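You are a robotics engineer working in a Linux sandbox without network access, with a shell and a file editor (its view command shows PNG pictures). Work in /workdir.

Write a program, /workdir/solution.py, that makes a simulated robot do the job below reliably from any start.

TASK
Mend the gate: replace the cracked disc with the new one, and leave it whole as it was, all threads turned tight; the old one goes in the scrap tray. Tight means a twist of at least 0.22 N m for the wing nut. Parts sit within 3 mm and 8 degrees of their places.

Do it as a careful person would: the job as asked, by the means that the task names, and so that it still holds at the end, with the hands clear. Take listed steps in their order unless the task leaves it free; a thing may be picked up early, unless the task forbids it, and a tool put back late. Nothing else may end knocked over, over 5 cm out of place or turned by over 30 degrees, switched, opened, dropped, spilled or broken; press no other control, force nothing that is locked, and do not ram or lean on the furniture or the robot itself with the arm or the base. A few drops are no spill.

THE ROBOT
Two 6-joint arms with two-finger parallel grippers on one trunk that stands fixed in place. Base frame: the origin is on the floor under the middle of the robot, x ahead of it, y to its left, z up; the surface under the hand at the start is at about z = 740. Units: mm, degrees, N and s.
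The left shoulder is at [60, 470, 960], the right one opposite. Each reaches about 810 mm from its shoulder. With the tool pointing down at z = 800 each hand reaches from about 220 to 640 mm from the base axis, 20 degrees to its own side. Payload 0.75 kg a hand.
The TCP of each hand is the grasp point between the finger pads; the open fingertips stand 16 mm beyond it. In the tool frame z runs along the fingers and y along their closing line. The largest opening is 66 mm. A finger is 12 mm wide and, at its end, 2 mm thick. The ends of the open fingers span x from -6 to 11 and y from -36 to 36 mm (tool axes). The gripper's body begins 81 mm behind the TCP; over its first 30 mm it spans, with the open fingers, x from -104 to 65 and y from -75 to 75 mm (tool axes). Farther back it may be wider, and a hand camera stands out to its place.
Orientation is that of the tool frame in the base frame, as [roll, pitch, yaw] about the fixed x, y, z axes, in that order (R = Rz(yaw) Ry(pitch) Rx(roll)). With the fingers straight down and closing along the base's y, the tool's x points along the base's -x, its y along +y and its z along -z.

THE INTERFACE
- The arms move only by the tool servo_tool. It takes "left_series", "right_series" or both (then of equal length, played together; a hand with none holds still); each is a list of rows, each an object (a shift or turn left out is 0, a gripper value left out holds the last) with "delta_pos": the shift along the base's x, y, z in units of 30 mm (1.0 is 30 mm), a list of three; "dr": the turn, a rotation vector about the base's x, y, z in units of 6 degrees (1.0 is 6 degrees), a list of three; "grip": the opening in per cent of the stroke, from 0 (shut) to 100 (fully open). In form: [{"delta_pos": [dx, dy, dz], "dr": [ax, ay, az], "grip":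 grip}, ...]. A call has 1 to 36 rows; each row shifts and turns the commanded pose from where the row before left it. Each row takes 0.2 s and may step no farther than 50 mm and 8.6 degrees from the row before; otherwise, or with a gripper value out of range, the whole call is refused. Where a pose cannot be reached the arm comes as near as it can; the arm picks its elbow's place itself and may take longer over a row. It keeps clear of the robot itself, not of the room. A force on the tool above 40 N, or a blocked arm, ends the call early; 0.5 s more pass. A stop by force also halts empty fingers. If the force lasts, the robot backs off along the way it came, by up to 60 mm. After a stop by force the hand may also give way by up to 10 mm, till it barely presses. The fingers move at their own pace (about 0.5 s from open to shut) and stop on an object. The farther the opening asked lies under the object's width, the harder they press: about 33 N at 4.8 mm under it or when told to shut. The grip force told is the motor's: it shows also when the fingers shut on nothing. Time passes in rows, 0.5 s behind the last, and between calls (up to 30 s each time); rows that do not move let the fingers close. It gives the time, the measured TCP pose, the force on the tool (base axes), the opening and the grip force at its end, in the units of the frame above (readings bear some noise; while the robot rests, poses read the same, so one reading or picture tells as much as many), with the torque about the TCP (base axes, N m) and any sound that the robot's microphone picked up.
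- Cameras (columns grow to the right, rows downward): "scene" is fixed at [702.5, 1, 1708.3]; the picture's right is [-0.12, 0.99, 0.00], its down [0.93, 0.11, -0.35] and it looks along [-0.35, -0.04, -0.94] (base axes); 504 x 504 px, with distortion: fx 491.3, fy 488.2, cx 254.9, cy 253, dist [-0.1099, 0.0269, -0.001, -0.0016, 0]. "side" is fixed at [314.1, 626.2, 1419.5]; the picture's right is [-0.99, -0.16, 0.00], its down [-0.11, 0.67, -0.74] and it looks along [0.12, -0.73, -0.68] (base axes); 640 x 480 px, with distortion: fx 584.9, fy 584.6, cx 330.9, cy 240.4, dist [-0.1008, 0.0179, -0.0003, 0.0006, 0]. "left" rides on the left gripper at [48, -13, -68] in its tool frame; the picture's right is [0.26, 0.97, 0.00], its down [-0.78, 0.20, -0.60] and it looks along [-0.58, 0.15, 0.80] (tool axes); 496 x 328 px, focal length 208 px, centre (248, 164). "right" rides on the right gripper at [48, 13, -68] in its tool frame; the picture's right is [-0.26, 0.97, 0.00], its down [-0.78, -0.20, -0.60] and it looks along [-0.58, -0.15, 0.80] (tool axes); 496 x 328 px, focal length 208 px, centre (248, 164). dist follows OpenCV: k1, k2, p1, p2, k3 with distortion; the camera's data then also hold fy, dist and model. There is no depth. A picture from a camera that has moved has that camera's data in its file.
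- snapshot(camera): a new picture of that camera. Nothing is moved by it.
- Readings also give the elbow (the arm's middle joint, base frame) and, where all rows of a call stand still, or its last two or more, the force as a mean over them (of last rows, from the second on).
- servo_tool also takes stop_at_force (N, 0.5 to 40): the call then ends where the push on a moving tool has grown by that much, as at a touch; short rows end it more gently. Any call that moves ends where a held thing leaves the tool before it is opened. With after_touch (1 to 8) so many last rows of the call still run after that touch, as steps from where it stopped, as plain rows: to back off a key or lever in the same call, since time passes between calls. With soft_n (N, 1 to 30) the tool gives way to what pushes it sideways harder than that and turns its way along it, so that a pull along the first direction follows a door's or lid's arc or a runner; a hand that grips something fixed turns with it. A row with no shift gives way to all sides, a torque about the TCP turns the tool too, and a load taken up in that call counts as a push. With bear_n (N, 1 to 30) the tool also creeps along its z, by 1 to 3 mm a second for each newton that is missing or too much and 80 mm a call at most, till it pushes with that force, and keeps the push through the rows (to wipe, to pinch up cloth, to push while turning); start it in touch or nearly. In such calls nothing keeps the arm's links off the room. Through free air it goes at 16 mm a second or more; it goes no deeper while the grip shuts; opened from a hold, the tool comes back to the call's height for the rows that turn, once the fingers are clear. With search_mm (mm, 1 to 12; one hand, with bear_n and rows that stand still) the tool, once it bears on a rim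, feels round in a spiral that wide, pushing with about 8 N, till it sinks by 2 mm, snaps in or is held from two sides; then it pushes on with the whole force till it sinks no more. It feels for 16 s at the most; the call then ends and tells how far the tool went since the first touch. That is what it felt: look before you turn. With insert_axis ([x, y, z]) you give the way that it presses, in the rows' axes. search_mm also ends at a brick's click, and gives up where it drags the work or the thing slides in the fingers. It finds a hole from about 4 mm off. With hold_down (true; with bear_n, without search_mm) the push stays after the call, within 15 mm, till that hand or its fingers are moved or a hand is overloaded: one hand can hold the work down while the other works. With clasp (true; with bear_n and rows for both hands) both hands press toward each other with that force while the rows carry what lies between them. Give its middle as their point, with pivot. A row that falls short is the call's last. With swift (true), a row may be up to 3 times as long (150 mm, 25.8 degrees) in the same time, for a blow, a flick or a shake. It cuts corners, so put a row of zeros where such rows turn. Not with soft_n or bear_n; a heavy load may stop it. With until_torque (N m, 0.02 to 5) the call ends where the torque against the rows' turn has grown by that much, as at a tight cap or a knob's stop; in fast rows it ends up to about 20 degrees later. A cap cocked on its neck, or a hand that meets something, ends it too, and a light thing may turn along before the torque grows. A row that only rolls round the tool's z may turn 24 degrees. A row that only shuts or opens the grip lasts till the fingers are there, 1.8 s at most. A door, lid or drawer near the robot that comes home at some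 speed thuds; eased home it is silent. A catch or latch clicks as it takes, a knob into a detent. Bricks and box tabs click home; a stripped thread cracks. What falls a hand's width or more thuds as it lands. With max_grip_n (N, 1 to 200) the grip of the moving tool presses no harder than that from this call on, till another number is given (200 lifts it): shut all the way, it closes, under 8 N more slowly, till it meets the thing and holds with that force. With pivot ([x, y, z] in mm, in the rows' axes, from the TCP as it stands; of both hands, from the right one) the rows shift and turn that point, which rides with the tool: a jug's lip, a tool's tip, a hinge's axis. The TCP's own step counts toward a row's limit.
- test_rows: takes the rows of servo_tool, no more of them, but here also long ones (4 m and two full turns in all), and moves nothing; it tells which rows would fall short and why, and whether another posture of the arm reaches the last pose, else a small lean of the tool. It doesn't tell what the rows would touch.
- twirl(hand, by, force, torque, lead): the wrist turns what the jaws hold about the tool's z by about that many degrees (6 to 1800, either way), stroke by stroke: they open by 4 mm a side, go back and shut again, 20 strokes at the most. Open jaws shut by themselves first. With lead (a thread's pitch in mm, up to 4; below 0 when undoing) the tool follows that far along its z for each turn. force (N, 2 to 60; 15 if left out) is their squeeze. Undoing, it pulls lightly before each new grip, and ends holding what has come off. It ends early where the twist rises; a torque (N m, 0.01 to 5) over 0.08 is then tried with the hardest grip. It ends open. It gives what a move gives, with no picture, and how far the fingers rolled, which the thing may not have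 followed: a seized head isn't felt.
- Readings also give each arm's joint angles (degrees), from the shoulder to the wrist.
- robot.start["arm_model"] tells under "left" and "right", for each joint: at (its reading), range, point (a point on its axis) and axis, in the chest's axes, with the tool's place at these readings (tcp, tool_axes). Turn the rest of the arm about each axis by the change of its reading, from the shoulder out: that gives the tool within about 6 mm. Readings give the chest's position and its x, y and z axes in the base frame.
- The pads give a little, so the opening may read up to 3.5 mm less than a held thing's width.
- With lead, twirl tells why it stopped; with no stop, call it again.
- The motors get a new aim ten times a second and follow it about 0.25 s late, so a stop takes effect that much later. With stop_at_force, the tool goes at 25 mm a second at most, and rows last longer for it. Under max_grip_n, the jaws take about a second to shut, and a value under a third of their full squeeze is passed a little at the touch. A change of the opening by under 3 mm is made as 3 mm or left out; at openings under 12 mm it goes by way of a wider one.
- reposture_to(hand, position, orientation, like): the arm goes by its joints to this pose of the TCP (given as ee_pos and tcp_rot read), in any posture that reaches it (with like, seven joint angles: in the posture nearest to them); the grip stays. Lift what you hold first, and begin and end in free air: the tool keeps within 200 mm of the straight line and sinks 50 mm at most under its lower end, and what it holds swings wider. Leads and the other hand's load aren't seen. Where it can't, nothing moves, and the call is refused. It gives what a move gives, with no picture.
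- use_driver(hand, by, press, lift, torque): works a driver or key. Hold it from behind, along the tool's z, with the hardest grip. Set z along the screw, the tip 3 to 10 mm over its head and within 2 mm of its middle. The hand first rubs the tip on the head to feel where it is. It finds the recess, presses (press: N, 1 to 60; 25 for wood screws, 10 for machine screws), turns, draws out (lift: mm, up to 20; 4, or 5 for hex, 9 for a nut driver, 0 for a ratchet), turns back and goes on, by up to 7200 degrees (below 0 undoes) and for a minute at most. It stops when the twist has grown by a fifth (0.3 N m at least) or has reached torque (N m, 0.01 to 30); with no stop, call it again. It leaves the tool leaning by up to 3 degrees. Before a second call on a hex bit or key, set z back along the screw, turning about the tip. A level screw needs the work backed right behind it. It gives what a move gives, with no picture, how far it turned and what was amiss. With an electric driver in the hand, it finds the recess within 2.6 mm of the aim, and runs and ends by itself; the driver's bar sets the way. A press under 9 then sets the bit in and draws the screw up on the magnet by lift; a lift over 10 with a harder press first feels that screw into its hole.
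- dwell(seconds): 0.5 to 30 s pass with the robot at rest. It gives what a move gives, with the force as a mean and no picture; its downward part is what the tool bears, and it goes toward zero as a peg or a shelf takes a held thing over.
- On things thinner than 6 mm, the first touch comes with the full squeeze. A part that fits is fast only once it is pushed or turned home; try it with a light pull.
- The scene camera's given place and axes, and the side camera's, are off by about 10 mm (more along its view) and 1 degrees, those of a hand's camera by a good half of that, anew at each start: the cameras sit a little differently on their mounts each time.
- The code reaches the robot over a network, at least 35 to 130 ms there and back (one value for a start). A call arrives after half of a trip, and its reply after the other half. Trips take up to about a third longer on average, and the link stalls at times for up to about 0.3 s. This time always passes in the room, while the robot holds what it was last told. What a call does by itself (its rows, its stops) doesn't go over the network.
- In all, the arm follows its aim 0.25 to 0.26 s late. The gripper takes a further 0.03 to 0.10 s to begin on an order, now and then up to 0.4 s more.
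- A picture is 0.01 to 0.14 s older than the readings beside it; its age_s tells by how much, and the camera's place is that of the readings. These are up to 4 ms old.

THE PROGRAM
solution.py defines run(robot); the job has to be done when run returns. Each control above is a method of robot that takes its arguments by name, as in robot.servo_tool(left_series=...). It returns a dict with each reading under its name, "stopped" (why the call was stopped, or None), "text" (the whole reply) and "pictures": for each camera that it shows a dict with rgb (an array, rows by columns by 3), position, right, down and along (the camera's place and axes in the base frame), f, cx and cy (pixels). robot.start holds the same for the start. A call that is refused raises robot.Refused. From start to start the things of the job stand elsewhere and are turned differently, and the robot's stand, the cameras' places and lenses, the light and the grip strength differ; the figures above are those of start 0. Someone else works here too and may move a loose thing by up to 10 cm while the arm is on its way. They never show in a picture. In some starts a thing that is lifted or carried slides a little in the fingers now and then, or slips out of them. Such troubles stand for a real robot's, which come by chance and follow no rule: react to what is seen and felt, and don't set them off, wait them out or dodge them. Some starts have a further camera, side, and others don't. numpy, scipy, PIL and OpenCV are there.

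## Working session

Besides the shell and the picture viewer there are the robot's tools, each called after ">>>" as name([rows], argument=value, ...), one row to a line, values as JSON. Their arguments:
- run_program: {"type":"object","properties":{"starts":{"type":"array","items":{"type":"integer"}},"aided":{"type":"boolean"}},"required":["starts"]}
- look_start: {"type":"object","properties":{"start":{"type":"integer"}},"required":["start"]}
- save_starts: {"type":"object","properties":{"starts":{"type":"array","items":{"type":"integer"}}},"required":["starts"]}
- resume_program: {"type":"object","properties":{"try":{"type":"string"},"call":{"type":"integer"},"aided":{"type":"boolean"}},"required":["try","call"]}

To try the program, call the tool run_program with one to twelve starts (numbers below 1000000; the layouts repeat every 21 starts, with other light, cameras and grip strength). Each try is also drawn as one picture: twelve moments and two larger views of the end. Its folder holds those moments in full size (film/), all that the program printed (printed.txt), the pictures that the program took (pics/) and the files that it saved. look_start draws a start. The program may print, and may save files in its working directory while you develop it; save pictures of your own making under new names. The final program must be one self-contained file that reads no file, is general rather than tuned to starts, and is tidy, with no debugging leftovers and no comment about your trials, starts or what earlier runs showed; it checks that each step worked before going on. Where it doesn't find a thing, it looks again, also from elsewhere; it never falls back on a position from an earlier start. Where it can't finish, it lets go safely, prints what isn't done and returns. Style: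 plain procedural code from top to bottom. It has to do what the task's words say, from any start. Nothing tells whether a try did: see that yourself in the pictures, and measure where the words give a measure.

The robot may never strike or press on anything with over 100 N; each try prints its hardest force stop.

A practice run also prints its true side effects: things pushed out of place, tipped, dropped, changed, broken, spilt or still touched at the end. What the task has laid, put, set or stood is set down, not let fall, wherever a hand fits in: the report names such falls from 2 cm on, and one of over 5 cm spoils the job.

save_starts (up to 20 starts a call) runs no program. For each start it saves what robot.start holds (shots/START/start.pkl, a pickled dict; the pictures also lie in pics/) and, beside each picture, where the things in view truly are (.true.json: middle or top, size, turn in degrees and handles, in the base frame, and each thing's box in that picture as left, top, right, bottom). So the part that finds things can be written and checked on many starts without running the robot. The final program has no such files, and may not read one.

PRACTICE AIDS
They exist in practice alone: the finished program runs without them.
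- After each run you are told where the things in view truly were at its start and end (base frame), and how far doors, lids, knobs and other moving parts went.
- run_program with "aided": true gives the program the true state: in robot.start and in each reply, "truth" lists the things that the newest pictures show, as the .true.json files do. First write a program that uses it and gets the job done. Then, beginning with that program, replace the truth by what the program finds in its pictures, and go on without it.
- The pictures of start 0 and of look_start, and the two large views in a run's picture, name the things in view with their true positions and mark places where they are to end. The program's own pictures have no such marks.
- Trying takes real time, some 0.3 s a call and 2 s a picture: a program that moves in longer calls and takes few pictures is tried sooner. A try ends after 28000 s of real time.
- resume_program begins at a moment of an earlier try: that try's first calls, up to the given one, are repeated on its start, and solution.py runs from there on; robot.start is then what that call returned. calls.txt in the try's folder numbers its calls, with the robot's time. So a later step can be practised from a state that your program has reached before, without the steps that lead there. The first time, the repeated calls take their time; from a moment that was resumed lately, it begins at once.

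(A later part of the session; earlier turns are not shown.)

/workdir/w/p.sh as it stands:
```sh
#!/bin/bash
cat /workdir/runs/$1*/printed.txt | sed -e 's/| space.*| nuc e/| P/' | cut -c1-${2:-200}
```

>>> run_program(starts=[0,16], aided=true)

```text
start 0: the program ran to its end; ended at 52 s after 46 calls; force stops 0; side effects: none; picture: runs/009_start0/film.png
truly, at the start (base frame, mm): nuc end panel middle [427.0, -33.0, 763.0], turned -95.0 degrees; new disc middle [547.0, 228.0, 749.0], turned -72.0 degrees; spacer middle [434.0, 48.0, 768.0], turned -95.0 degrees; wing nut middle [434.0, 48.0, 786.0], turned -95.0 degrees; cracked disc middle [434.0, 48.0, 766.0], turned -95.0 degrees; scrap top [425.0, -295.0, 744.0], turned -90.0 degrees; scrap tray middle [425.0, -295.0, 755.0], turned -90.0 degrees; entrance gate leaflet middle [745.0, -91.0, 873.0], turned -95.0 degrees
truly, at the end (base frame, mm): nuc end panel middle [426.0, -32.0, 763.0], turned -95.0 degrees; new disc middle [547.0, 228.0, 749.0], turned -72.0 degrees; spacer middle [433.0, 49.0, 768.0], turned -95.0 degrees; wing nut middle [433.0, 49.0, 786.0], turned -95.0 degrees; cracked disc middle [433.0, 49.0, 766.0], turned -95.0 degrees; scrap top [425.0, -295.0, 744.0], turned -90.0 degrees; scrap tray middle [425.0, -295.0, 755.0], turned -90.0 degrees; entrance gate leaflet middle [745.0, -91.0, 873.0], turned -95.0 degrees; honey section middle [320.0, -665.0, 794.0], turned -88.0 degrees; honey section middle [408.0, -669.0, 794.0], turned -91.0 degrees; honey section middle [496.0, -665.0, 794.0], turned -89.0 degrees
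.5]
elb        19.4 [ 0.20 -0.61  0.57 -0.61 -1.26  0.36] [ 47.30  52.40  53.60   2.80  75.70 -46.10] [430.3, 54.1, 814.1] [-3.8, 4.2, 0.1]
elb        20.2 [ 0.17 -0.70  0.37 -0.53 -1.32  0.29] [ 47.30  52.40  53.40   2.80  76.20 -46.10] [429.8, 54.6, 814.8] [-10.1, 11.3, -0.9]
elb        21.0 [ 0.19 -0.70 -0.04 -0.59 -1.13  0.42] [ 47.30  52.40  53.30   2.80  76.50 -46.10] [429.4, 55.1, 815.3] [-10.0, 10.4, -2.0]
       [ 0.32 -0.98  0.47 -0.68 -1.44  0.49] [ 430.59   55.19  815.11]
       [ 0.32 -0.98  0.46 -0.68 -1.43  0.49] [ 430.60   55.19  815.12]
       [ 0.32 -0.97  0.46 -0.68 -1.43  0.49] [ 430.60   55.19  815.22]
       [ 0.31 -0.98  0.49 -0.68 -1.44  0.48] [ 430.60   55.08  815.23]
       [ 0.31 -0.98  0.49 -0.68 -1.43  0.48] [ 430.61   55.08  815.23]
       [ 0.32 -0.99  0.52 -0.68 -1.46  0.49] [ 430.71   55.07  815.33]
elbslow    23.6 [ 0.20 -0.64  0.46 -0.60 -1.55  0.43] [ 47.30  52.40  53.20   2.80  76.50 -46.10] [429.7, 54.8, 815.9] [-5.2, 7.7, 0.1]
elbslow    25.5 [ 0.19 -0.69  1.04 -0.53 -1.72  0.42] [ 47.30  52.40  53.20   2.80  76.00 -46.10] [430.8, 53.9, 815.7] [5.2, -4.3, 1.2]
elbslow    27.3 [ 0.20 -0.66  1.04 -0.61 -1.68  0.37] [ 47.30  52.40  53.60   2.80  75.60 -46.10] [430.3, 54.1, 813.5] [4.4, -4.8, 1.2]
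elbslow    29.1 [ 0.17 -0.71  0.58 -0.54 -1.24  0.32] [ 47.30  52.40  53.60   2.80  75.60 -46.10] [430.2, 54.2, 813.2] [1.9, -0.8, 0.2]
elbslow    30.9 [ 0.18 -0.67  0.26 -0.53 -1.39  0.40] [ 47.30  52.40  53.40   2.80  76.30 -46.10] [429.4, 55.2, 814.6] [-9.0, 8.7, -1.4]
elbslow    32.8 [ 0.18 -0.65  0.12 -0.52 -1.12  0.39] [ 47.30  52.40  53.00   2.80  76.60 -46.10] [430.1, 54.5, 816.5] [-2.0, 3.4, -0.3]
roll23     35.0 [ 0.03 -0.67 -0.57  0.43 -0.21  0.71] [  47.50   52.40   53.80    1.90   75.60  133.60] [431.2, 55.9, 812.8] [0.2, 0.8, -1.4]
roll23     37.2 [ 0.14 -0.64  0.44 -0.54 -1.43 -0.17] [ 47.40  52.40  52.70   2.80  76.90 -45.50] [430.1, 53.8, 818.3] [-4.4, 4.7, 0.4]
roll23     39.4 [-0.01 -0.71 -0.19  0.50 -0.75  0.53] [  47.50   52.40   53.50    1.80   76.00  133.70] [431.0, 55.9, 814.3] [-7.1, 8.8, -0.8]
roll23     41.6 [ 0.08 -0.65  0.78 -0.47 -1.68 -0.36] [ 47.40  52.40  52.40   2.80  77.10 -45.50] [430.3, 53.0, 819.9] [-6.1, 6.2, 0.3]
roll8      46.8 [-0.10 -0.67 -0.24  0.57 -0.80  0.22] [  47.60   52.40   53.50    1.80   76.10  134.00] [430.3, 55.7, 814.4] [-1.3, 2.3, -0.2]
roll8      52.0 [ 0.11 -0.62  0.45 -0.53 -1.47  0.10] [ 47.40  52.40  52.70   2.80  76.90 -45.80] [429.9, 53.7, 818.5] [-9.9, 11.1, -0.3]

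start 16: the program ran to its end; ended at 53 s after 46 calls; force stops 0; side effects: none; picture: runs/009_start16/film.png
truly, at the start (base frame, mm): nuc end panel middle [473.0, -140.0, 763.0], turned -98.0 degrees; new disc middle [460.0, 132.0, 749.0], turned 32.0 degrees; spacer middle [485.0, -60.0, 768.0], turned -98.0 degrees; wing nut middle [485.0, -60.0, 786.0], turned -98.0 degrees; cracked disc middle [485.0, -60.0, 766.0], turned -98.0 degrees; scrap top [475.0, -395.0, 744.0], turned -90.0 degrees; scrap tray middle [475.0, -395.0, 755.0], turned -90.0 degrees
truly, at the end (base frame, mm): nuc end panel middle [473.0, -140.0, 763.0], turned -98.0 degrees; new disc middle [460.0, 132.0, 749.0], turned 32.0 degrees; spacer middle [485.0, -60.0, 768.0], turned -98.0 degrees; wing nut middle [485.0, -60.0, 786.0], turned -98.0 degrees; cracked disc middle [485.0, -60.0, 766.0], turned -98.0 degrees; scrap top [475.0, -395.0, 744.0], turned -90.0 degrees; scrap tray middle [475.0, -395.0, 755.0], turned -90.0 degrees; entrance gate leaflet middle [807.0, -279.0, 873.0], turned -76.0 degrees
2.0]
elb        19.7 [ 0.10 -0.51 -0.43 -0.39 -0.50  0.17] [ 44.40  59.10  40.00  -0.20  79.70 -37.20] [481.1, -58.8, 815.8] [-4.2, -4.3, -0.5]
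elb        20.5 [ 0.10 -0.47 -0.63 -0.41 -0.48  0.17] [ 44.40  59.10  39.70  -0.20  80.20 -37.20] [480.8, -58.9, 817.7] [-11.8, -11.8, -1.5]
elb        21.4 [ 0.10 -0.53 -0.19 -0.39 -0.71  0.18] [ 44.40  59.00  38.90  -0.20  80.80 -37.20] [481.8, -58.1, 821.9] [-10.8, -9.9, 1.0]
       [ 0.08 -1.16  1.09 -0.31 -1.48  0.11] [482.60 -57.34 822.10]
       [ 0.08 -1.16  1.09 -0.31 -1.48  0.11] [482.60 -57.34 822.10]
       [ 0.08 -1.16  1.09 -0.31 -1.48  0.11] [482.60 -57.34 822.10]
       [ 0.08 -1.16  1.09 -0.31 -1.48  0.11] [482.60 -57.34 822.10]
       [ 0.08 -1.16  1.09 -0.31 -1.48  0.11] [482.60 -57.34 822.10]
       [ 0.08 -1.16  1.09 -0.31 -1.48  0.11] [482.60 -57.34 822.10]
elbslow    24.0 [ 0.11 -0.57  0.35 -0.39 -1.20  0.18] [ 44.40  59.10  38.90  -0.20  80.80 -37.20] [481.9, -58.1, 821.7] [-0.6, -0.4, 2.8]
elbslow    25.9 [ 0.13 -0.50  0.22 -0.45 -1.07  0.21] [ 44.40  59.10  39.30  -0.20  80.30 -37.20] [481.7, -58.3, 819.2] [4.8, 5.0, 2.0]
elbslow    27.7 [ 0.10 -0.51 -0.35 -0.41 -0.71  0.17] [ 44.40  59.20  40.30  -0.20  79.50 -37.20] [480.4, -59.3, 813.5] [3.2, 3.6, 1.5]
elbslow    29.5 [ 0.11 -0.43 -1.00 -0.41 -0.15  0.18] [ 44.40  59.20  40.30  -0.20  79.50 -37.20] [480.3, -59.5, 813.6] [-7.4, -6.3, -0.6]
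elbslow    31.3 [ 0.10 -0.48 -1.08 -0.37 -0.24  0.17] [ 44.40  59.10  40.00  -0.20  80.00 -37.20] [480.1, -59.8, 815.3] [-9.9, -9.8, -0.7]
elbslow    33.1 [ 0.13 -0.61  0.00 -0.45 -0.75  0.21] [ 44.40  59.10  38.70  -0.20  80.80 -37.20] [482.2, -57.8, 822.2] [-10.5, -10.9, -0.8]
roll23     35.5 [-0.00 -0.60  0.19  0.41 -0.91  0.26] [ 44.50  59.10  38.50  -0.90  81.00 142.60] [483.5, -58.8, 823.2] [-5.1, -4.8, 0.7]
roll23     37.7 [ 0.04 -0.64 -0.17 -0.52 -0.60 -0.36] [ 44.50  59.10  38.90  -0.10  80.60 -36.70] [481.2, -57.2, 820.9] [-4.5, -3.3, 0.0]
roll23     39.9 [-0.07 -0.46 -0.83  0.57 -0.41  0.66] [ 44.50  59.10  39.30  -1.10  80.60 142.30] [481.8, -60.2, 819.4] [-10.9, -10.9, -0.8]
roll23     42.1 [ 0.07 -0.62 -0.22 -0.44 -0.52 -0.45] [ 44.40  59.10  39.00  -0.20  80.60 -36.60] [481.7, -57.5, 820.9] [-12.1, -12.2, 0.3]
roll8      47.3 [-0.19 -0.55 -0.18  0.48 -0.67  0.26] [ 44.70  59.10  38.80  -1.00  80.70 142.70] [481.9, -58.0, 821.8] [-12.1, -12.1, -1.2]
roll8      52.5 [ 0.02 -0.52 -0.38 -0.46 -0.60 -0.29] [ 44.50  59.10  39.10  -0.10  80.70 -36.80] [480.8, -57.6, 821.1] [-11.6, -11.4, -0.8]
```

```bash
cd /workdir; w/p.sh 009 
```

```text
left 73 True [ 0.48  0.03 -0.02 -2.74 -0.17 -1.21]
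right 75 True [ 0.74  0.18 -0.35 -1.31 -0.24 -1.91]
down        6.3 [ 0.16 -0.24  0.27 -0.43 -1.25  0.16] [ 47.10  50.90  49.60   3.30  81.60 -46.50] [431.7, 53.1, 849.6] [-12.2, 12.5, -0.9]
down        7.2 [ 0.23  0.12  1.06 -0.73 -1.86  0.45] [ 47.30  52.20  52.20   3.00  77.20 -46.10] [431.5, 52.6, 822.7] [3.3, -2.8, 3.5]
park        8.0 [ 0.21 -0.58  0.95 -0.74 -1.67  0.44] [ 47.30  52.30  52.30   3.00  77.00 -46.10] [431.3, 52.5, 821.4] [3.9, -4.5, 1.7]
       [ 0.32 -0.86  1.45 -0.79 -1.97  0.48] [ 432.46   52.61  821.26]
       [ 0.32 -0.86  1.44 -0.79 -1.96  0.48] [ 432.45   52.62  821.16]
       [ 0.32 -0.87  1.45 -0.79 -1.97  0.48] [ 432.45   52.62  821.16]
       [ 0.32 -0.87  1.46 -0.79 -1.98  0.48] [ 432.45   52.62  821.16]
       [ 0.32 -0.87  1.46 -0.79 -1.99  0.48] [ 432.44   52.63  821.15]
       [ 0.33 -0.87  1.42 -0.79 -1.96  0.49] [ 432.44   52.73  821.05]
       [ 0.33 -0.87  1.43 -0.79 -1.97  0.49] [ 432.43   52.73  821.05]
       [ 0.33 -0.87  1.43 -0.79 -1.97  0.49] [ 432.43   52.73  821.05]
       [ 0.32 -0.86  1.40 -0.79 -1.95  0.48] [ 432.33   52.74  820.94]
       [ 0.32 -0.86  1.40 -0.79 -1.95  0.48] [ 432.33   52.74  820.94]
       [ 0.32 -0.86  1.40 -0.79 -1.96  0.48] [ 432.32   52.74  820.94]
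       [ 0.32 -0.87  1.41 -0.79 -1.97  0.48] [ 432.32   52.75  820.93]
dwell      10.6 [ 0.17 -0.54  0.75 -0.67 -1.58  0.39] [ 47.30  52.30  52.40   3.00  77.00 -46.10] [430.8, 52.8, 820.8] [1.0, -1.0, 1.0]
dwell      11.7 [ 0.17 -0.57  0.82 -0.67 -1.62  0.29] [ 47.30  52.30  52.40   3.00  77.00 -46.10] [430.9, 52.7, 820.9] [-6.2, 6.4, -0.1]
dwell      12.8 [ 0.16 -0.59  0.86 -0.67 -1.64  0.28] [ 47.30  52.30  52.40   3.00  77.00 -46.10] [430.9, 52.6, 820.9] [-5.7, 6.7, 0.8]
dwell      13.9 [ 0.19 -0.54  0.76 -0.74 -1.53  0.34] [ 47.30  52.30  52.30   3.00  77.00 -46.10] [431.0, 52.6, 820.9] [-6.1, 7.1, -0.3]
dwell      15.0 [ 0.19 -0.56  0.80 -0.74 -1.55  0.33] [ 47.30  52.30  52.30   3.00  77.00 -46.10] [431.0, 52.5, 820.9] [-5.0, 5.5, 0.0]
dwell      16.1 [ 0.19 -0.56  0.80 -0.74 -1.55  0.33] [ 47.30  52.30  52.30   3.00  77.00 -46.10] [431.0, 52.5, 820.9] [-3.7, 5.6, 0.6]
elb        16.9 [ 0.18 -0.62  1.12 -0.67 -1.87  0.31] [ 47.30  52.40  52.60   3.00  76.80 -46.10] [430.8, 52.9, 819.4] [5.9, -7.1, 2.3]
elb        17.8 [ 0.21 -0.63  1.22 -0.60 -1.89  0.44] [ 47.30  52.40  53.00   2.80  76.30 -46.10] [431.0, 53.5, 817.2] [5.3, -7.0, 1.9]
elb        18.6 [ 0.19 -0.63  1.11 -0.61 -1.79  0.36] [ 47.30  52.40  53.60   2.80  75.70 -46.10] [430.3, 54.0, 814.2] [5.7, -5.4, 2.5]
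elb        19.4 [ 0.20 -0.61  0.57 -0.61 -1.26  0.36] [ 47.30  52.40  53.60   2.80  75.70 -46.10] [430.3, 54.1, 814.1] [-3.8, 4.2, 0.1]
elb        20.2 [ 0.17 -0.70  0.37 -0.53 -1.32  0.29] [ 47.30  52.40  53.40   2.80  76.20 -46.10] [429.8, 54.6, 814.8] [-10.1, 11.3, -0.9]
elb        21.0 [ 0.19 -0.70 -0.04 -0.59 -1.13  0.42] [ 47.30  52.40  53.30   2.80  76.50 -46.10] [429.4, 55.1, 815.3] [-10.0, 10.4, -2.0]
       [ 0.32 -0.98  0.47 -0.68 -1.44  0.49] [ 430.59   55.19  815.11]
       [ 0.32 -0.98  0.46 -0.68 -1.43  0.49] [ 430.60   55.19  815.12]
       [ 0.32 -0.97  0.46 -0.68 -1.43  0.49] [ 430.60   55.19  815.22]
       [ 0.31 -0.98  0.49 -0.68 -1.44  0.48] [ 430.60   55.08  815.23]
       [ 0.31 -0.98  0.49 -0.68 -1.43  0.48] [ 430.61   55.08  815.23]
       [ 0.32 -0.99  0.52 -0.68 -1.46  0.49] [ 430.71   55.07  815.33]
elbslow    23.6 [ 0.20 -0.64  0.46 -0.60 -1.55  0.43] [ 47.30  52.40  53.20   2.80  76.50 -46.10] [429.7, 54.8, 815.9] [-5.2, 7.7, 0.1]
elbslow    25.5 [ 0.19 -0.69  1.04 -0.53 -1.72  0.42] [ 47.30  52.40  53.20   2.80  76.00 -46.10] [430.8, 53.9, 815.7] [5.2, -4.3, 1.2]
elbslow    27.3 [ 0.20 -0.66  1.04 -0.61 -1.68  0.37] [ 47.30  52.40  53.60   2.80  75.60 -46.10] [430.3, 54.1, 813.5] [4.4, -4.8, 1.2]
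elbslow    29.1 [ 0.17 -0.71  0.58 -0.54 -1.24  0.32] [ 47.30  52.40  53.60   2.80  75.60 -46.10] [430.2, 54.2, 813.2] [1.9, -0.8, 0.2]
elbslow    30.9 [ 0.18 -0.67  0.26 -0.53 -1.39  0.40] [ 47.30  52.40  53.40   2.80  76.30 -46.10] [429.4, 55.2, 814.6] [-9.0, 8.7, -1.4]
elbslow    32.8 [ 0.18 -0.65  0.12 -0.52 -1.12  0.39] [ 47.30  52.40  53.00   2.80  76.60 -46.10] [430.1, 54.5, 816.5] [-2.0, 3.4, -0.3]
roll23     35.0 [ 0.03 -0.67 -0.57  0.43 -0.21  0.71] [  47.50   52.40   53.80    1.90   75.60  133.60] [431.2, 55.9, 812.8] [0.2, 0.8, -1.4]
roll23     37.2 [ 0.14 -0.64  0.44 -0.54 -1.43 -0.17] [ 47.40  52.40  52.70   2.80  76.90 -45.50] [430.1, 53.8, 818.3] [-4.4, 4.7, 0.4]
roll23     39.4 [-0.01 -0.71 -0.19  0.50 -0.75  0.53] [  47.50   52.40   53.50    1.80   76.00  133.70] [431.0, 55.9, 814.3] [-7.1, 8.8, -0.8]
roll23     41.6 [ 0.08 -0.65  0.78 -0.47 -1.68 -0.36] [ 47.40  52.40  52.40   2.80  77.10 -45.50] [430.3, 53.0, 819.9] [-6.1, 6.2, 0.3]
roll8      46.8 [-0.10 -0.67 -0.24  0.57 -0.80  0.22] [  47.60   52.40   53.50    1.80   76.10  134.00] [430.3, 55.7, 814.4] [-1.3, 2.3, -0.2]
roll8      52.0 [ 0.11 -0.62  0.45 -0.53 -1.47  0.10] [ 47.40  52.40  52.70   2.80  76.90 -45.80] [429.9, 53.7, 818.5] [-9.9, 11.1, -0.3]
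left 75 False [ 0.00  0.00  0.00  0.00  0.00  0.00]
right 69 True [-0.18  0.10 -0.15  0.03  1.87 -0.76]
down        6.4 [-0.03  0.46 -1.19 -0.53 -0.24 -0.31] [ 44.30  57.90  36.10   0.20  86.00 -36.80] [478.1, -61.0, 848.0] [-13.5, -12.7, -1.0]
down        7.2 [ 0.19  0.39 -0.26 -0.47 -0.89  0.18] [ 44.30  59.00  38.70  -0.10  81.10 -37.20] [481.9, -58.9, 823.5] [3.2, 3.0, 3.0]
park        8.1 [ 0.17 -0.39 -0.54 -0.39 -0.51  0.25] [ 44.30  59.00  39.20  -0.20  80.70 -37.20] [482.0, -58.9, 821.6] [-4.0, -3.2, -0.5]
       [ 0.12 -1.09  0.84 -0.33 -1.35  0.11] [482.59 -57.87 821.57]
       [ 0.12 -1.09  0.83 -0.33 -1.34  0.11] [482.59 -57.87 821.57]
       [ 0.12 -1.09  0.83 -0.33 -1.34  0.11] [482.59 -57.87 821.57]
       [ 0.12 -1.09  0.83 -0.33 -1.34  0.12] [482.58 -57.87 821.57]
       [ 0.12 -1.08  0.83 -0.33 -1.34  0.12] [482.58 -57.87 821.57]
       [ 0.11 -1.11  0.89 -0.33 -1.37  0.11] [482.58 -57.77 821.57]
       [ 0.11 -1.11  0.89 -0.33 -1.37  0.11] [482.58 -57.77 821.57]
       [ 0.11 -1.11  0.89 -0.33 -1.37  0.11] [482.58 -57.77 821.57]
       [ 0.11 -1.11  0.89 -0.33 -1.37  0.11] [482.58 -57.76 821.57]
       [ 0.11 -1.11  0.89 -0.33 -1.37  0.11] [482.58 -57.76 821.57]
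       [ 0.11 -1.11  0.89 -0.33 -1.37  0.11] [482.58 -57.76 821.57]
       [ 0.11 -1.11  0.88 -0.33 -1.37  0.12] [482.58 -57.76 821.57]
dwell      10.8 [ 0.16 -0.38 -0.53 -0.39 -0.52  0.23] [ 44.30  59.00  39.10  -0.20  80.70 -37.20] [481.9, -58.8, 821.7] [-3.5, -3.2, 0.0]
dwell      11.9 [ 0.15 -0.38 -0.53 -0.39 -0.52  0.22] [ 44.30  59.00  39.10  -0.20  80.70 -37.20] [481.8, -58.7, 821.7] [-3.1, -3.3, -0.8]
dwell      13.0 [ 0.15 -0.38 -0.53 -0.39 -0.52  0.22] [ 44.40  59.00  39.10  -0.20  80.70 -37.20] [481.8, -58.7, 821.7] [-2.8, -3.6, -0.4]
dwell      14.2 [ 0.16 -0.47 -0.38 -0.47 -0.64  0.25] [ 44.40  59.00  39.10  -0.20  80.70 -37.20] [481.7, -58.6, 821.6] [-3.0, -1.7, 0.0]
dwell      15.3 [ 0.16 -0.47 -0.38 -0.47 -0.64  0.25] [ 44.40  59.00  39.10  -0.20  80.70 -37.20] [481.7, -58.6, 821.6] [-1.9, -2.4, 0.4]
dwell      16.4 [ 0.14 -0.47 -0.38 -0.47 -0.64  0.23] [ 44.40  59.00  39.10  -0.20  80.70 -37.20] [481.6, -58.5, 821.6] [-2.1, -2.4, 0.2]
elb        17.2 [ 0.12 -0.39 -0.04 -0.39 -1.01  0.19] [ 44.40  59.00  39.10  -0.20  80.70 -37.20] [481.6, -58.5, 821.6] [-10.3, -10.2, 0.0]
elb        18.1 [ 0.08 -0.51 -0.00 -0.39 -0.92  0.15] [ 44.40  59.10  39.60  -0.20  80.10 -37.20] [481.2, -58.4, 817.9] [6.0, 6.1, 1.8]
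elb        18.9 [ 0.10 -0.53  0.13 -0.39 -1.04  0.17] [ 44.40  59.10  40.00  -0.20  79.70 -37.20] [481.1, -58.7, 815.9] [7.1, 6.2, 2.0]
elb        19.7 [ 0.10 -0.51 -0.43 -0.39 -0.50  0.17] [ 44.40  59.10  40.00  -0.20  79.70 -37.20] [481.1, -58.8, 815.8] [-4.2, -4.3, -0.5]
elb        20.5 [ 0.10 -0.47 -0.63 -0.41 -0.48  0.17] [ 44.40  59.10  39.70  -0.20  80.20 -37.20] [480.8, -58.9, 817.7] [-11.8, -11.8, -1.5]
elb        21.4 [ 0.10 -0.53 -0.19 -0.39 -0.71  0.18] [ 44.40  59.00  38.90  -0.20  80.80 -37.20] [481.8, -58.1, 821.9] [-10.8, -9.9, 1.0]
       [ 0.08 -1.16  1.09 -0.31 -1.48  0.11] [482.60 -57.34 822.10]
       [ 0.08 -1.16  1.09 -0.31 -1.48  0.11] [482.60 -57.34 822.10]
       [ 0.08 -1.16  1.09 -0.31 -1.48  0.11] [482.60 -57.34 822.10]
       [ 0.08 -1.16  1.09 -0.31 -1.48  0.11] [482.60 -57.34 822.10]
       [ 0.08 -1.16  1.09 -0.31 -1.48  0.11] [482.60 -57.34 822.10]
       [ 0.08 -1.16  1.09 -0.31 -1.48  0.11] [482.60 -57.34 822.10]
elbslow    24.0 [ 0.11 -0.57  0.35 -0.39 -1.20  0.18] [ 44.40  59.10  38.90  -0.20  80.80 -37.20] [481.9, -58.1, 821.7] [-0.6, -0.4, 2.8]
elbslow    25.9 [ 0.13 -0.50  0.22 -0.45 -1.07  0.21] [ 44.40  59.10  39.30  -0.20  80.30 -37.20] [481.7, -58.3, 819.2] [4.8, 5.0, 2.0]
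elbslow    27.7 [ 0.10 -0.51 -0.35 -0.41 -0.71  0.17] [ 44.40  59.20  40.30  -0.20  79.50 -37.20] [480.4, -59.3, 813.5] [3.2, 3.6, 1.5]
elbslow    29.5 [ 0.11 -0.43 -1.00 -0.41 -0.15  0.18] [ 44.40  59.20  40.30  -0.20  79.50 -37.20] [480.3, -59.5, 813.6] [-7.4, -6.3, -0.6]
elbslow    31.3 [ 0.10 -0.48 -1.08 -0.37 -0.24  0.17] [ 44.40  59.10  40.00  -0.20  80.00 -37.20] [480.1, -59.8, 815.3] [-9.9, -9.8, -0.7]
elbslow    33.1 [ 0.13 -0.61  0.00 -0.45 -0.75  0.21] [ 44.40  59.10  38.70  -0.20  80.80 -37.20] [482.2, -57.8, 822.2] [-10.5, -10.9, -0.8]
roll23     35.5 [-0.00 -0.60  0.19  0.41 -0.91  0.26] [ 44.50  59.10  38.50  -0.90  81.00 142.60] [483.5, -58.8, 823.2] [-5.1, -4.8, 0.7]
roll23     37.7 [ 0.04 -0.64 -0.17 -0.52 -0.60 -0.36] [ 44.50  59.10  38.90  -0.10  80.60 -36.70] [481.2, -57.2, 820.9] [-4.5, -3.3, 0.0]
roll23     39.9 [-0.07 -0.46 -0.83  0.57 -0.41  0.66] [ 44.50  59.10  39.30  -1.10  80.60 142.30] [481.8, -60.2, 819.4] [-10.9, -10.9, -0.8]
roll23     42.1 [ 0.07 -0.62 -0.22 -0.44 -0.52 -0.45] [ 44.40  59.10  39.00  -0.20  80.60 -36.60] [481.7, -57.5, 820.9] [-12.1, -12.2, 0.3]
roll8      47.3 [-0.19 -0.55 -0.18  0.48 -0.67  0.26] [ 44.70  59.10  38.80  -1.00  80.70 142.70] [481.9, -58.0, 821.8] [-12.1, -12.1, -1.2]
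roll8      52.5 [ 0.02 -0.52 -0.38 -0.46 -0.60 -0.29] [ 44.50  59.10  39.10  -0.10  80.70 -36.80] [480.8, -57.6, 821.1] [-11.6, -11.4, -0.8]
```

```bash
cd /workdir && ls -la . src w runs && cat mk.sh && cat src/10_base.py
```

```text
.:
total 60
drwxr-xr-x  8 agent agent  4096 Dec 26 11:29 .
drwxr-xr-x 22 root  root   4096 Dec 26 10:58 ..
-rwxr-xr-x  1 agent agent    83 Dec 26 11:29 mk.sh
drwxr-xr-x  2 agent agent  4096 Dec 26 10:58 pics
drwxr-xr-x 14 agent agent  4096 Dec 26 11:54 runs
drwxr-xr-x 42 agent agent  4096 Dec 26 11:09 shots
-rw-r--r--  1 agent agent 22031 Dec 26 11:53 solution.py
drwxr-xr-x  2 agent agent  4096 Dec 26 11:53 src
drwxr-xr-x  3 agent agent  4096 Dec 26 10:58 start0
drwxr-xr-x  2 agent agent  4096 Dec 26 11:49 w

runs:
total 56
drwxr-xr-x 14 agent agent 4096 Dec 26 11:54 .
drwxr-xr-x  8 agent agent 4096 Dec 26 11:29 ..
drwxr-xr-x  4 agent agent 4096 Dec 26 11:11 003_start0
drwxr-xr-x  4 agent agent 4096 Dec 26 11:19 004_start1
drwxr-xr-x  4 agent agent 4096 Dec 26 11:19 004_start10
drwxr-xr-x  4 agent agent 4096 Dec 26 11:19 004_start2
drwxr-xr-x  4 agent agent 4096 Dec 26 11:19 004_start4
drwxr-xr-x  4 agent agent 4096 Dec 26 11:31 005_start0
drwxr-xr-x  4 agent agent 4096 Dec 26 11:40 006_start0
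drwxr-xr-x  4 agent agent 4096 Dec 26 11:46 007_start0
drwxr-xr-x  4 agent agent 4096 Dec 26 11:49 008_start0
drwxr-xr-x  4 agent agent 4096 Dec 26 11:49 008_start16
drwxr-xr-x  4 agent agent 4096 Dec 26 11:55 009_start0
drwxr-xr-x  4 agent agent 4096 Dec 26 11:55 009_start16

src:
total 52
drwxr-xr-x 2 agent agent 4096 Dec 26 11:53 .
drwxr-xr-x 8 agent agent 4096 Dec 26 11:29 ..
-rw-r--r-- 1 agent agent 8861 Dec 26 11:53 10_base.py
-rw-r--r-- 1 agent agent 9879 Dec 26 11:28 20_vision.py
-rw-r--r-- 1 agent agent  746 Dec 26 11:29 x1.py
-rw-r--r-- 1 agent agent 1013 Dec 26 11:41 x2.py
-rw-r--r-- 1 agent agent 1224 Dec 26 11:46 x3.py
-rw-r--r-- 1 agent agent 1315 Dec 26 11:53 x4.py
-rw-r--r-- 1 agent agent 1976 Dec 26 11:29 x_common.py

w:
total 269084
drwxr-xr-x 2 agent agent      4096 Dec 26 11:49 .
drwxr-xr-x 8 agent agent      4096 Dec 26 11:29 ..
-rw-r--r-- 1 agent agent       633 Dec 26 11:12 a1.py
-rw-r--r-- 1 agent agent       366 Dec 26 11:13 a2.py
-rw-r--r-- 1 agent agent       826 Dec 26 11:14 a3.py
-rw-r--r-- 1 agent agent      1052 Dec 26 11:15 a4.py
-rw-r--r-- 1 agent agent       955 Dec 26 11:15 a5.py
-rw-r--r-- 1 agent agent      1928 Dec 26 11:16 a6.py
-rw-r--r-- 1 agent agent       695 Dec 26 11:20 a7.py
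-rw-r--r-- 1 agent agent      1581 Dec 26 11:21 a8.py
-rw-r--r-- 1 agent agent       602 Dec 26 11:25 b1.py
-rw-r--r-- 1 agent agent       306 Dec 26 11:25 b2.py
-rw-r--r-- 1 agent agent       867 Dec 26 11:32 b3.py
-rw-r--r-- 1 agent agent       194 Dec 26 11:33 b4.py
-rw-r--r-- 1 agent agent       414 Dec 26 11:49 b5.py
-rw-r--r-- 1 agent agent      2337 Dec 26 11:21 fing.py
-rw-r--r-- 1 agent agent      3377 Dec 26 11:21 fing2.py
-rw-r--r-- 1 agent agent       776 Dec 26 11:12 kin.py
-rw-r--r-- 1 agent agent       568 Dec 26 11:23 l2.py
-rw-r--r-- 1 agent agent       441 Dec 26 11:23 l3.py
-rw-r--r-- 1 agent agent       585 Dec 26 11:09 list.py
-rw-r--r-- 1 agent agent   4598098 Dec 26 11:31 m.png
-rw-r--r-- 1 agent agent   1521452 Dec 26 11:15 m2.png
-rw-r--r-- 1 agent agent     15057 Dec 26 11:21 mounts.pkl
-rwxr-xr-x 1 agent agent       101 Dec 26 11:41 p.sh
-rw-r--r-- 1 agent agent   5407002 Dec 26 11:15 res3.pkl
-rw-r--r-- 1 agent agent  59296842 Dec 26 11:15 res4.pkl
-rw-r--r-- 1 agent agent       705 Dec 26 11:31 shots.py
-rw-r--r-- 1 agent agent       789 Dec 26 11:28 t1.py
-rw-r--r-- 1 agent agent       701 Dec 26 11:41 t2.py
-rw-r--r-- 1 agent agent 102289237 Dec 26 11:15 views.pkl
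-rw-r--r-- 1 agent agent 102289237 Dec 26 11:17 views2.pkl
-rw-r--r-- 1 agent agent      8718 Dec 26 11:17 vis.py
#!/bin/bash
cd /workdir; cat src/[0-9]*.py src/x_common.py src/$1.py > solution.py
"""Replace the cracked entrance disc on the hive panel. Lengths are in mm, angles in degrees."""
from types import SimpleNamespace

import cv2
import numpy as np
from scipy.spatial.transform import Rotation

HANDS = ("left", "right")
JOINTS = [0, 1, 3, 4, 5, 6]
PLAY = np.array([0.12, 1.4, 0.45, 0.25, 0.35, 0.3])  # half the dead band of each joint
TABLE_Z = 740.0
PANEL_RISE = 17.0
S = SimpleNamespace()


class Trouble(Exception):
    """A step that could not be done."""


# ---------------------------------------------------------------- frames

def frame(rotation=np.eye(3), place=(0, 0, 0)):
    pose = np.eye(4)
    pose[:3, :3], pose[:3, 3] = rotation, place
    return pose


def rot(vector):
    return Rotation.from_rotvec(vector, degrees=True).as_matrix()


def flat(x, y, z, yaw=0.0):
    return frame(rot([0, 0, yaw]), (x, y, z))


def inv(pose):
    return np.linalg.inv(pose)


def carry(pose, points):
    return np.asarray(points, float) @ pose[:3, :3].T + pose[:3, 3]


def raised(pose, height):
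    return flat(0, 0, height) @ pose


def heading(pose):
    return np.degrees(np.arctan2(pose[1, 0], pose[0, 0]))


def wrap(angle, period=360.0):
    return (angle + period / 2) % period - period / 2


def offset(start, goal):
    """The shift and the turn that lead from one pose to another."""
    turn = Rotation.from_matrix(goal[:3, :3] @ start[:3, :3].T).as_rotvec(degrees=True)
    return np.r_[goal[:3, 3] - start[:3, 3], turn]


def nudge(step):
    return frame(rot(step[3:6]), step[:3])


def upright(x, y, z, yaw):
    """The tool pointing down, its camera side towards the heading yaw."""
    return flat(x, y, z, yaw) @ frame(rot([180, 0, 0]))


# ---------------------------------------------------------------- arm model

def forward(arm, angles):
    """Tool pose and Jacobian (per degree) at these joint angles."""
    pose, axes, points = arm.chest, [], []
    for axis, point, turn, angle in zip(arm.axes, arm.points, arm.axes * (angles - arm.at)[:, None], angles):
        axes.append(pose[:3, :3] @ axis)
        points.append(carry(pose, point))
        spin = cv2.Rodrigues(np.radians(turn))[0]
        pose = pose @ frame(spin, point - spin @ point)
    pose = pose @ arm.tool
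    return pose, np.vstack([np.radians(np.cross(axes, pose[:3, 3] - points)).T, np.transpose(axes)])


def solve(arm, pose, angles):
    """Joint angles near the given ones that put the tool at the pose, or as near as they can."""
    for _ in range(40):
        here, jacobian = forward(arm, angles)
        miss = offset(here, pose)
        if np.abs(miss).max() < 0.003:
            break
        step = np.linalg.solve(jacobian.T @ jacobian + 0.003 * np.eye(6), jacobian.T @ miss)
        angles = angles + step * min(1, 25 / np.abs(step).max())
        angles[2] = max(angles[2], 3.0)
    return angles


def posture(arm, pose):
    """The elbow-up joint angles for a true tool pose."""
    angles = arm.at.copy()
    angles[5] += wrap(heading(pose) - heading(arm.tool)) * arm.side
    angles = solve(arm, pose, angles)
    angles[5] = wrap(angles[5])
    return angles


def stretch(arm, pose):
    """Distance from the shoulder to the wrist at this tool pose."""
    return np.linalg.norm(carry(pose, [0, 0, -200]) - arm.shoulder)


def read_pose(reply, hand):
    turn = Rotation.from_euler("xyz", reply[hand + "_tcp_rot"], degrees=True).as_matrix()
    return frame(turn, reply[hand + "_ee_pos"])


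def make_arm(hand, start):
    model = start["arm_model"][hand]
    axes = np.array(model["axis"], float)[JOINTS]
    arm = SimpleNamespace(
        hand=hand,
        side=1 if hand == "left" else -1,
        chest=frame(place=start["chest position"]),
        axes=axes / np.linalg.norm(axes, axis=1)[:, None],
        points=np.array(model["point"], float)[JOINTS],
        at=np.array(model["at"], float)[JOINTS],
        tool=frame(Rotation.from_matrix(np.transpose(model["tool_axes"])).as_matrix(), model["tcp"]),
        slack=np.zeros(6),
        gap=start[hand + "_finger_gap"],
    )
    down = arm.axes[5] * np.sign(arm.axes[5] @ arm.tool[:3, 2])
    arm.tool[:3, :3] = rot(np.degrees(np.cross(arm.tool[:3, 2], down))) @ arm.tool[:3, :3]
    arm.tool[:3, 3] = arm.points[5] + down * (down @ (arm.tool[:3, 3] - arm.points[5]))
    arm.shoulder = carry(arm.chest, arm.points[1])
    arm.angles = solve(arm, read_pose(start, hand), arm.at)
    arm.aim = solve(arm, upright(*start[hand + "_ee_pos"], 180), arm.angles)
    arm.part = slice(0, 6) if hand == "left" else slice(6, 12)
    arm.told_mount = inv(read_pose(start, hand)) @ told_camera(start["pictures"][hand])
    return arm


def bend(arm):
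    """By how much the joints truly stand off their readings."""
    return S.state[arm.part]


def tool(arm):
    return forward(arm, arm.angles + bend(arm))[0]


def panel():
    """The panel's frame: at the foot of the stud, x towards the row of slots."""
    return flat(S.state[12], S.state[13], TABLE_Z + PANEL_RISE, S.state[14])


# ---------------------------------------------------------------- motion

def note_pose(arm, pose):
    angles = solve(arm, pose, np.array(S.reply[arm.hand + "_joint angles"])[JOINTS])
    arm.slack = arm.slack - (angles - arm.angles)
    arm.angles = angles


def note(reply):
    S.reply = reply
    for arm in S.arms:
        note_pose(arm, read_pose(reply, arm.hand))
        arm.gap = reply[arm.hand + "_finger_gap"]
    return reply


def drive(arm, postures, gap=None, rest=0, **options):
    """Run through true joint postures, leading each joint by its dead band."""
    rows = []
    arm.slack = np.clip(arm.slack, -PLAY, PLAY)
    last, aimed = arm.angles + bend(arm), forward(arm, arm.aim)[0]
    for angles in postures:
        step = angles - last
        slack = np.clip(arm.slack + 8 * step * np.maximum(1, PLAY / 0.5), -PLAY, PLAY)
        arm.aim = arm.aim + step + slack - arm.slack
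        arm.slack, last = slack, angles
        pose = forward(arm, arm.aim)[0]
        row = offset(aimed, pose)
        parts = int(max(np.linalg.norm(row[:3]) / 48, np.linalg.norm(row[3:]) / 8.4)) + 1
        rows += [{"delta_pos": list(row[:3] / 30 / parts), "dr": list(row[3:] / 6 / parts)} for _ in range(parts)]
        aimed = pose
    arm.slack = arm.slack + last - bend(arm) - arm.angles
    rows += [{} for _ in range(rest)]
    if gap is not None:
        rows[0]["grip"] = float(np.clip(gap / 0.66, 0, 100))
    for first in range(0, len(rows), 36):
        reply = note(S.robot.servo_tool(**{arm.hand + "_series": rows[first:first + 36]}, **options))
        if reply["stopped"]:
            break
    return reply


def move(arm, goal, pace=30.0, **options):
    """Take the tool along a straight line to a true pose, pace mm a row."""
    first, start = arm.angles + bend(arm), tool(arm)
    final = posture(arm, goal)
    count = int(max(np.linalg.norm(goal[:3, 3] - start[:3, 3]) / pace, np.abs(final - first)[5] / 8,
                    np.linalg.norm(offset(start, goal)[3:]) / 8)) + 1
    postures = []
    for share in np.arange(1, count + 1) / count:
        between = first + share * (final - first)
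        pose = forward(arm, between)[0]
        pose[:3, 3] = start[:3, 3] + share * (goal[:3, 3] - start[:3, 3])
        postures.append(solve(arm, pose, between))
    return drive(arm, postures, **options)


def trim(arm, goal, within=0.6, tries=6):
    """Creep to a pose close by, sparing the stiff shoulder and minding place more than tilt."""
    weights = np.array([1, 1, 0.5, 0.8, 0.8, 0.8]) ** 2
    for _ in range(tries):
        pose, jacobian = forward(arm, arm.angles + bend(arm))
        miss = offset(pose, goal)
        if np.hypot(*miss[:2]) < within and abs(miss[2]) < 2 * within and np.linalg.norm(miss[3:]) < 1.5:
            return True
        effort = np.diag([0.1, 2.0, 0.1, 0.1, 0.1, 0.1])
        step = np.linalg.solve(jacobian.T * weights @ jacobian + effort, jacobian.T * weights @ miss)
        drive(arm, [arm.angles + bend(arm) + step])
    return False


def roll(arm, by, pace=23.0, **options):
    """Turn the hand about its own axis, anticlockwise seen from above."""
    count = int(abs(by) / pace) + 1
    axis = -forward(arm, arm.aim)[0][:3, 2]
    arm.aim[5] += by * arm.side
    arm.slack[5] += by * arm.side
    return note(S.robot.servo_tool(**{arm.hand + "_series": [{"dr": list(axis * by / count / 6)}] * count}, **options))


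def lean_on(arm, depth):
    """Aim this much lower than before, whatever is in the way."""
    aimed = forward(arm, arm.aim)[0]
    angles = solve(arm, raised(aimed, -depth), arm.aim)
    arm.slack, arm.aim = arm.slack + angles - arm.aim, angles
    count = int(abs(depth) / 10) + 1
    return note(S.robot.servo_tool(**{arm.hand + "_series": [{"delta_pos": [0, 0, -depth / count / 30]}] * count}))


def grip(arm, gap, **options):
    return drive(arm, [], gap=gap, rest=3, **options)
```

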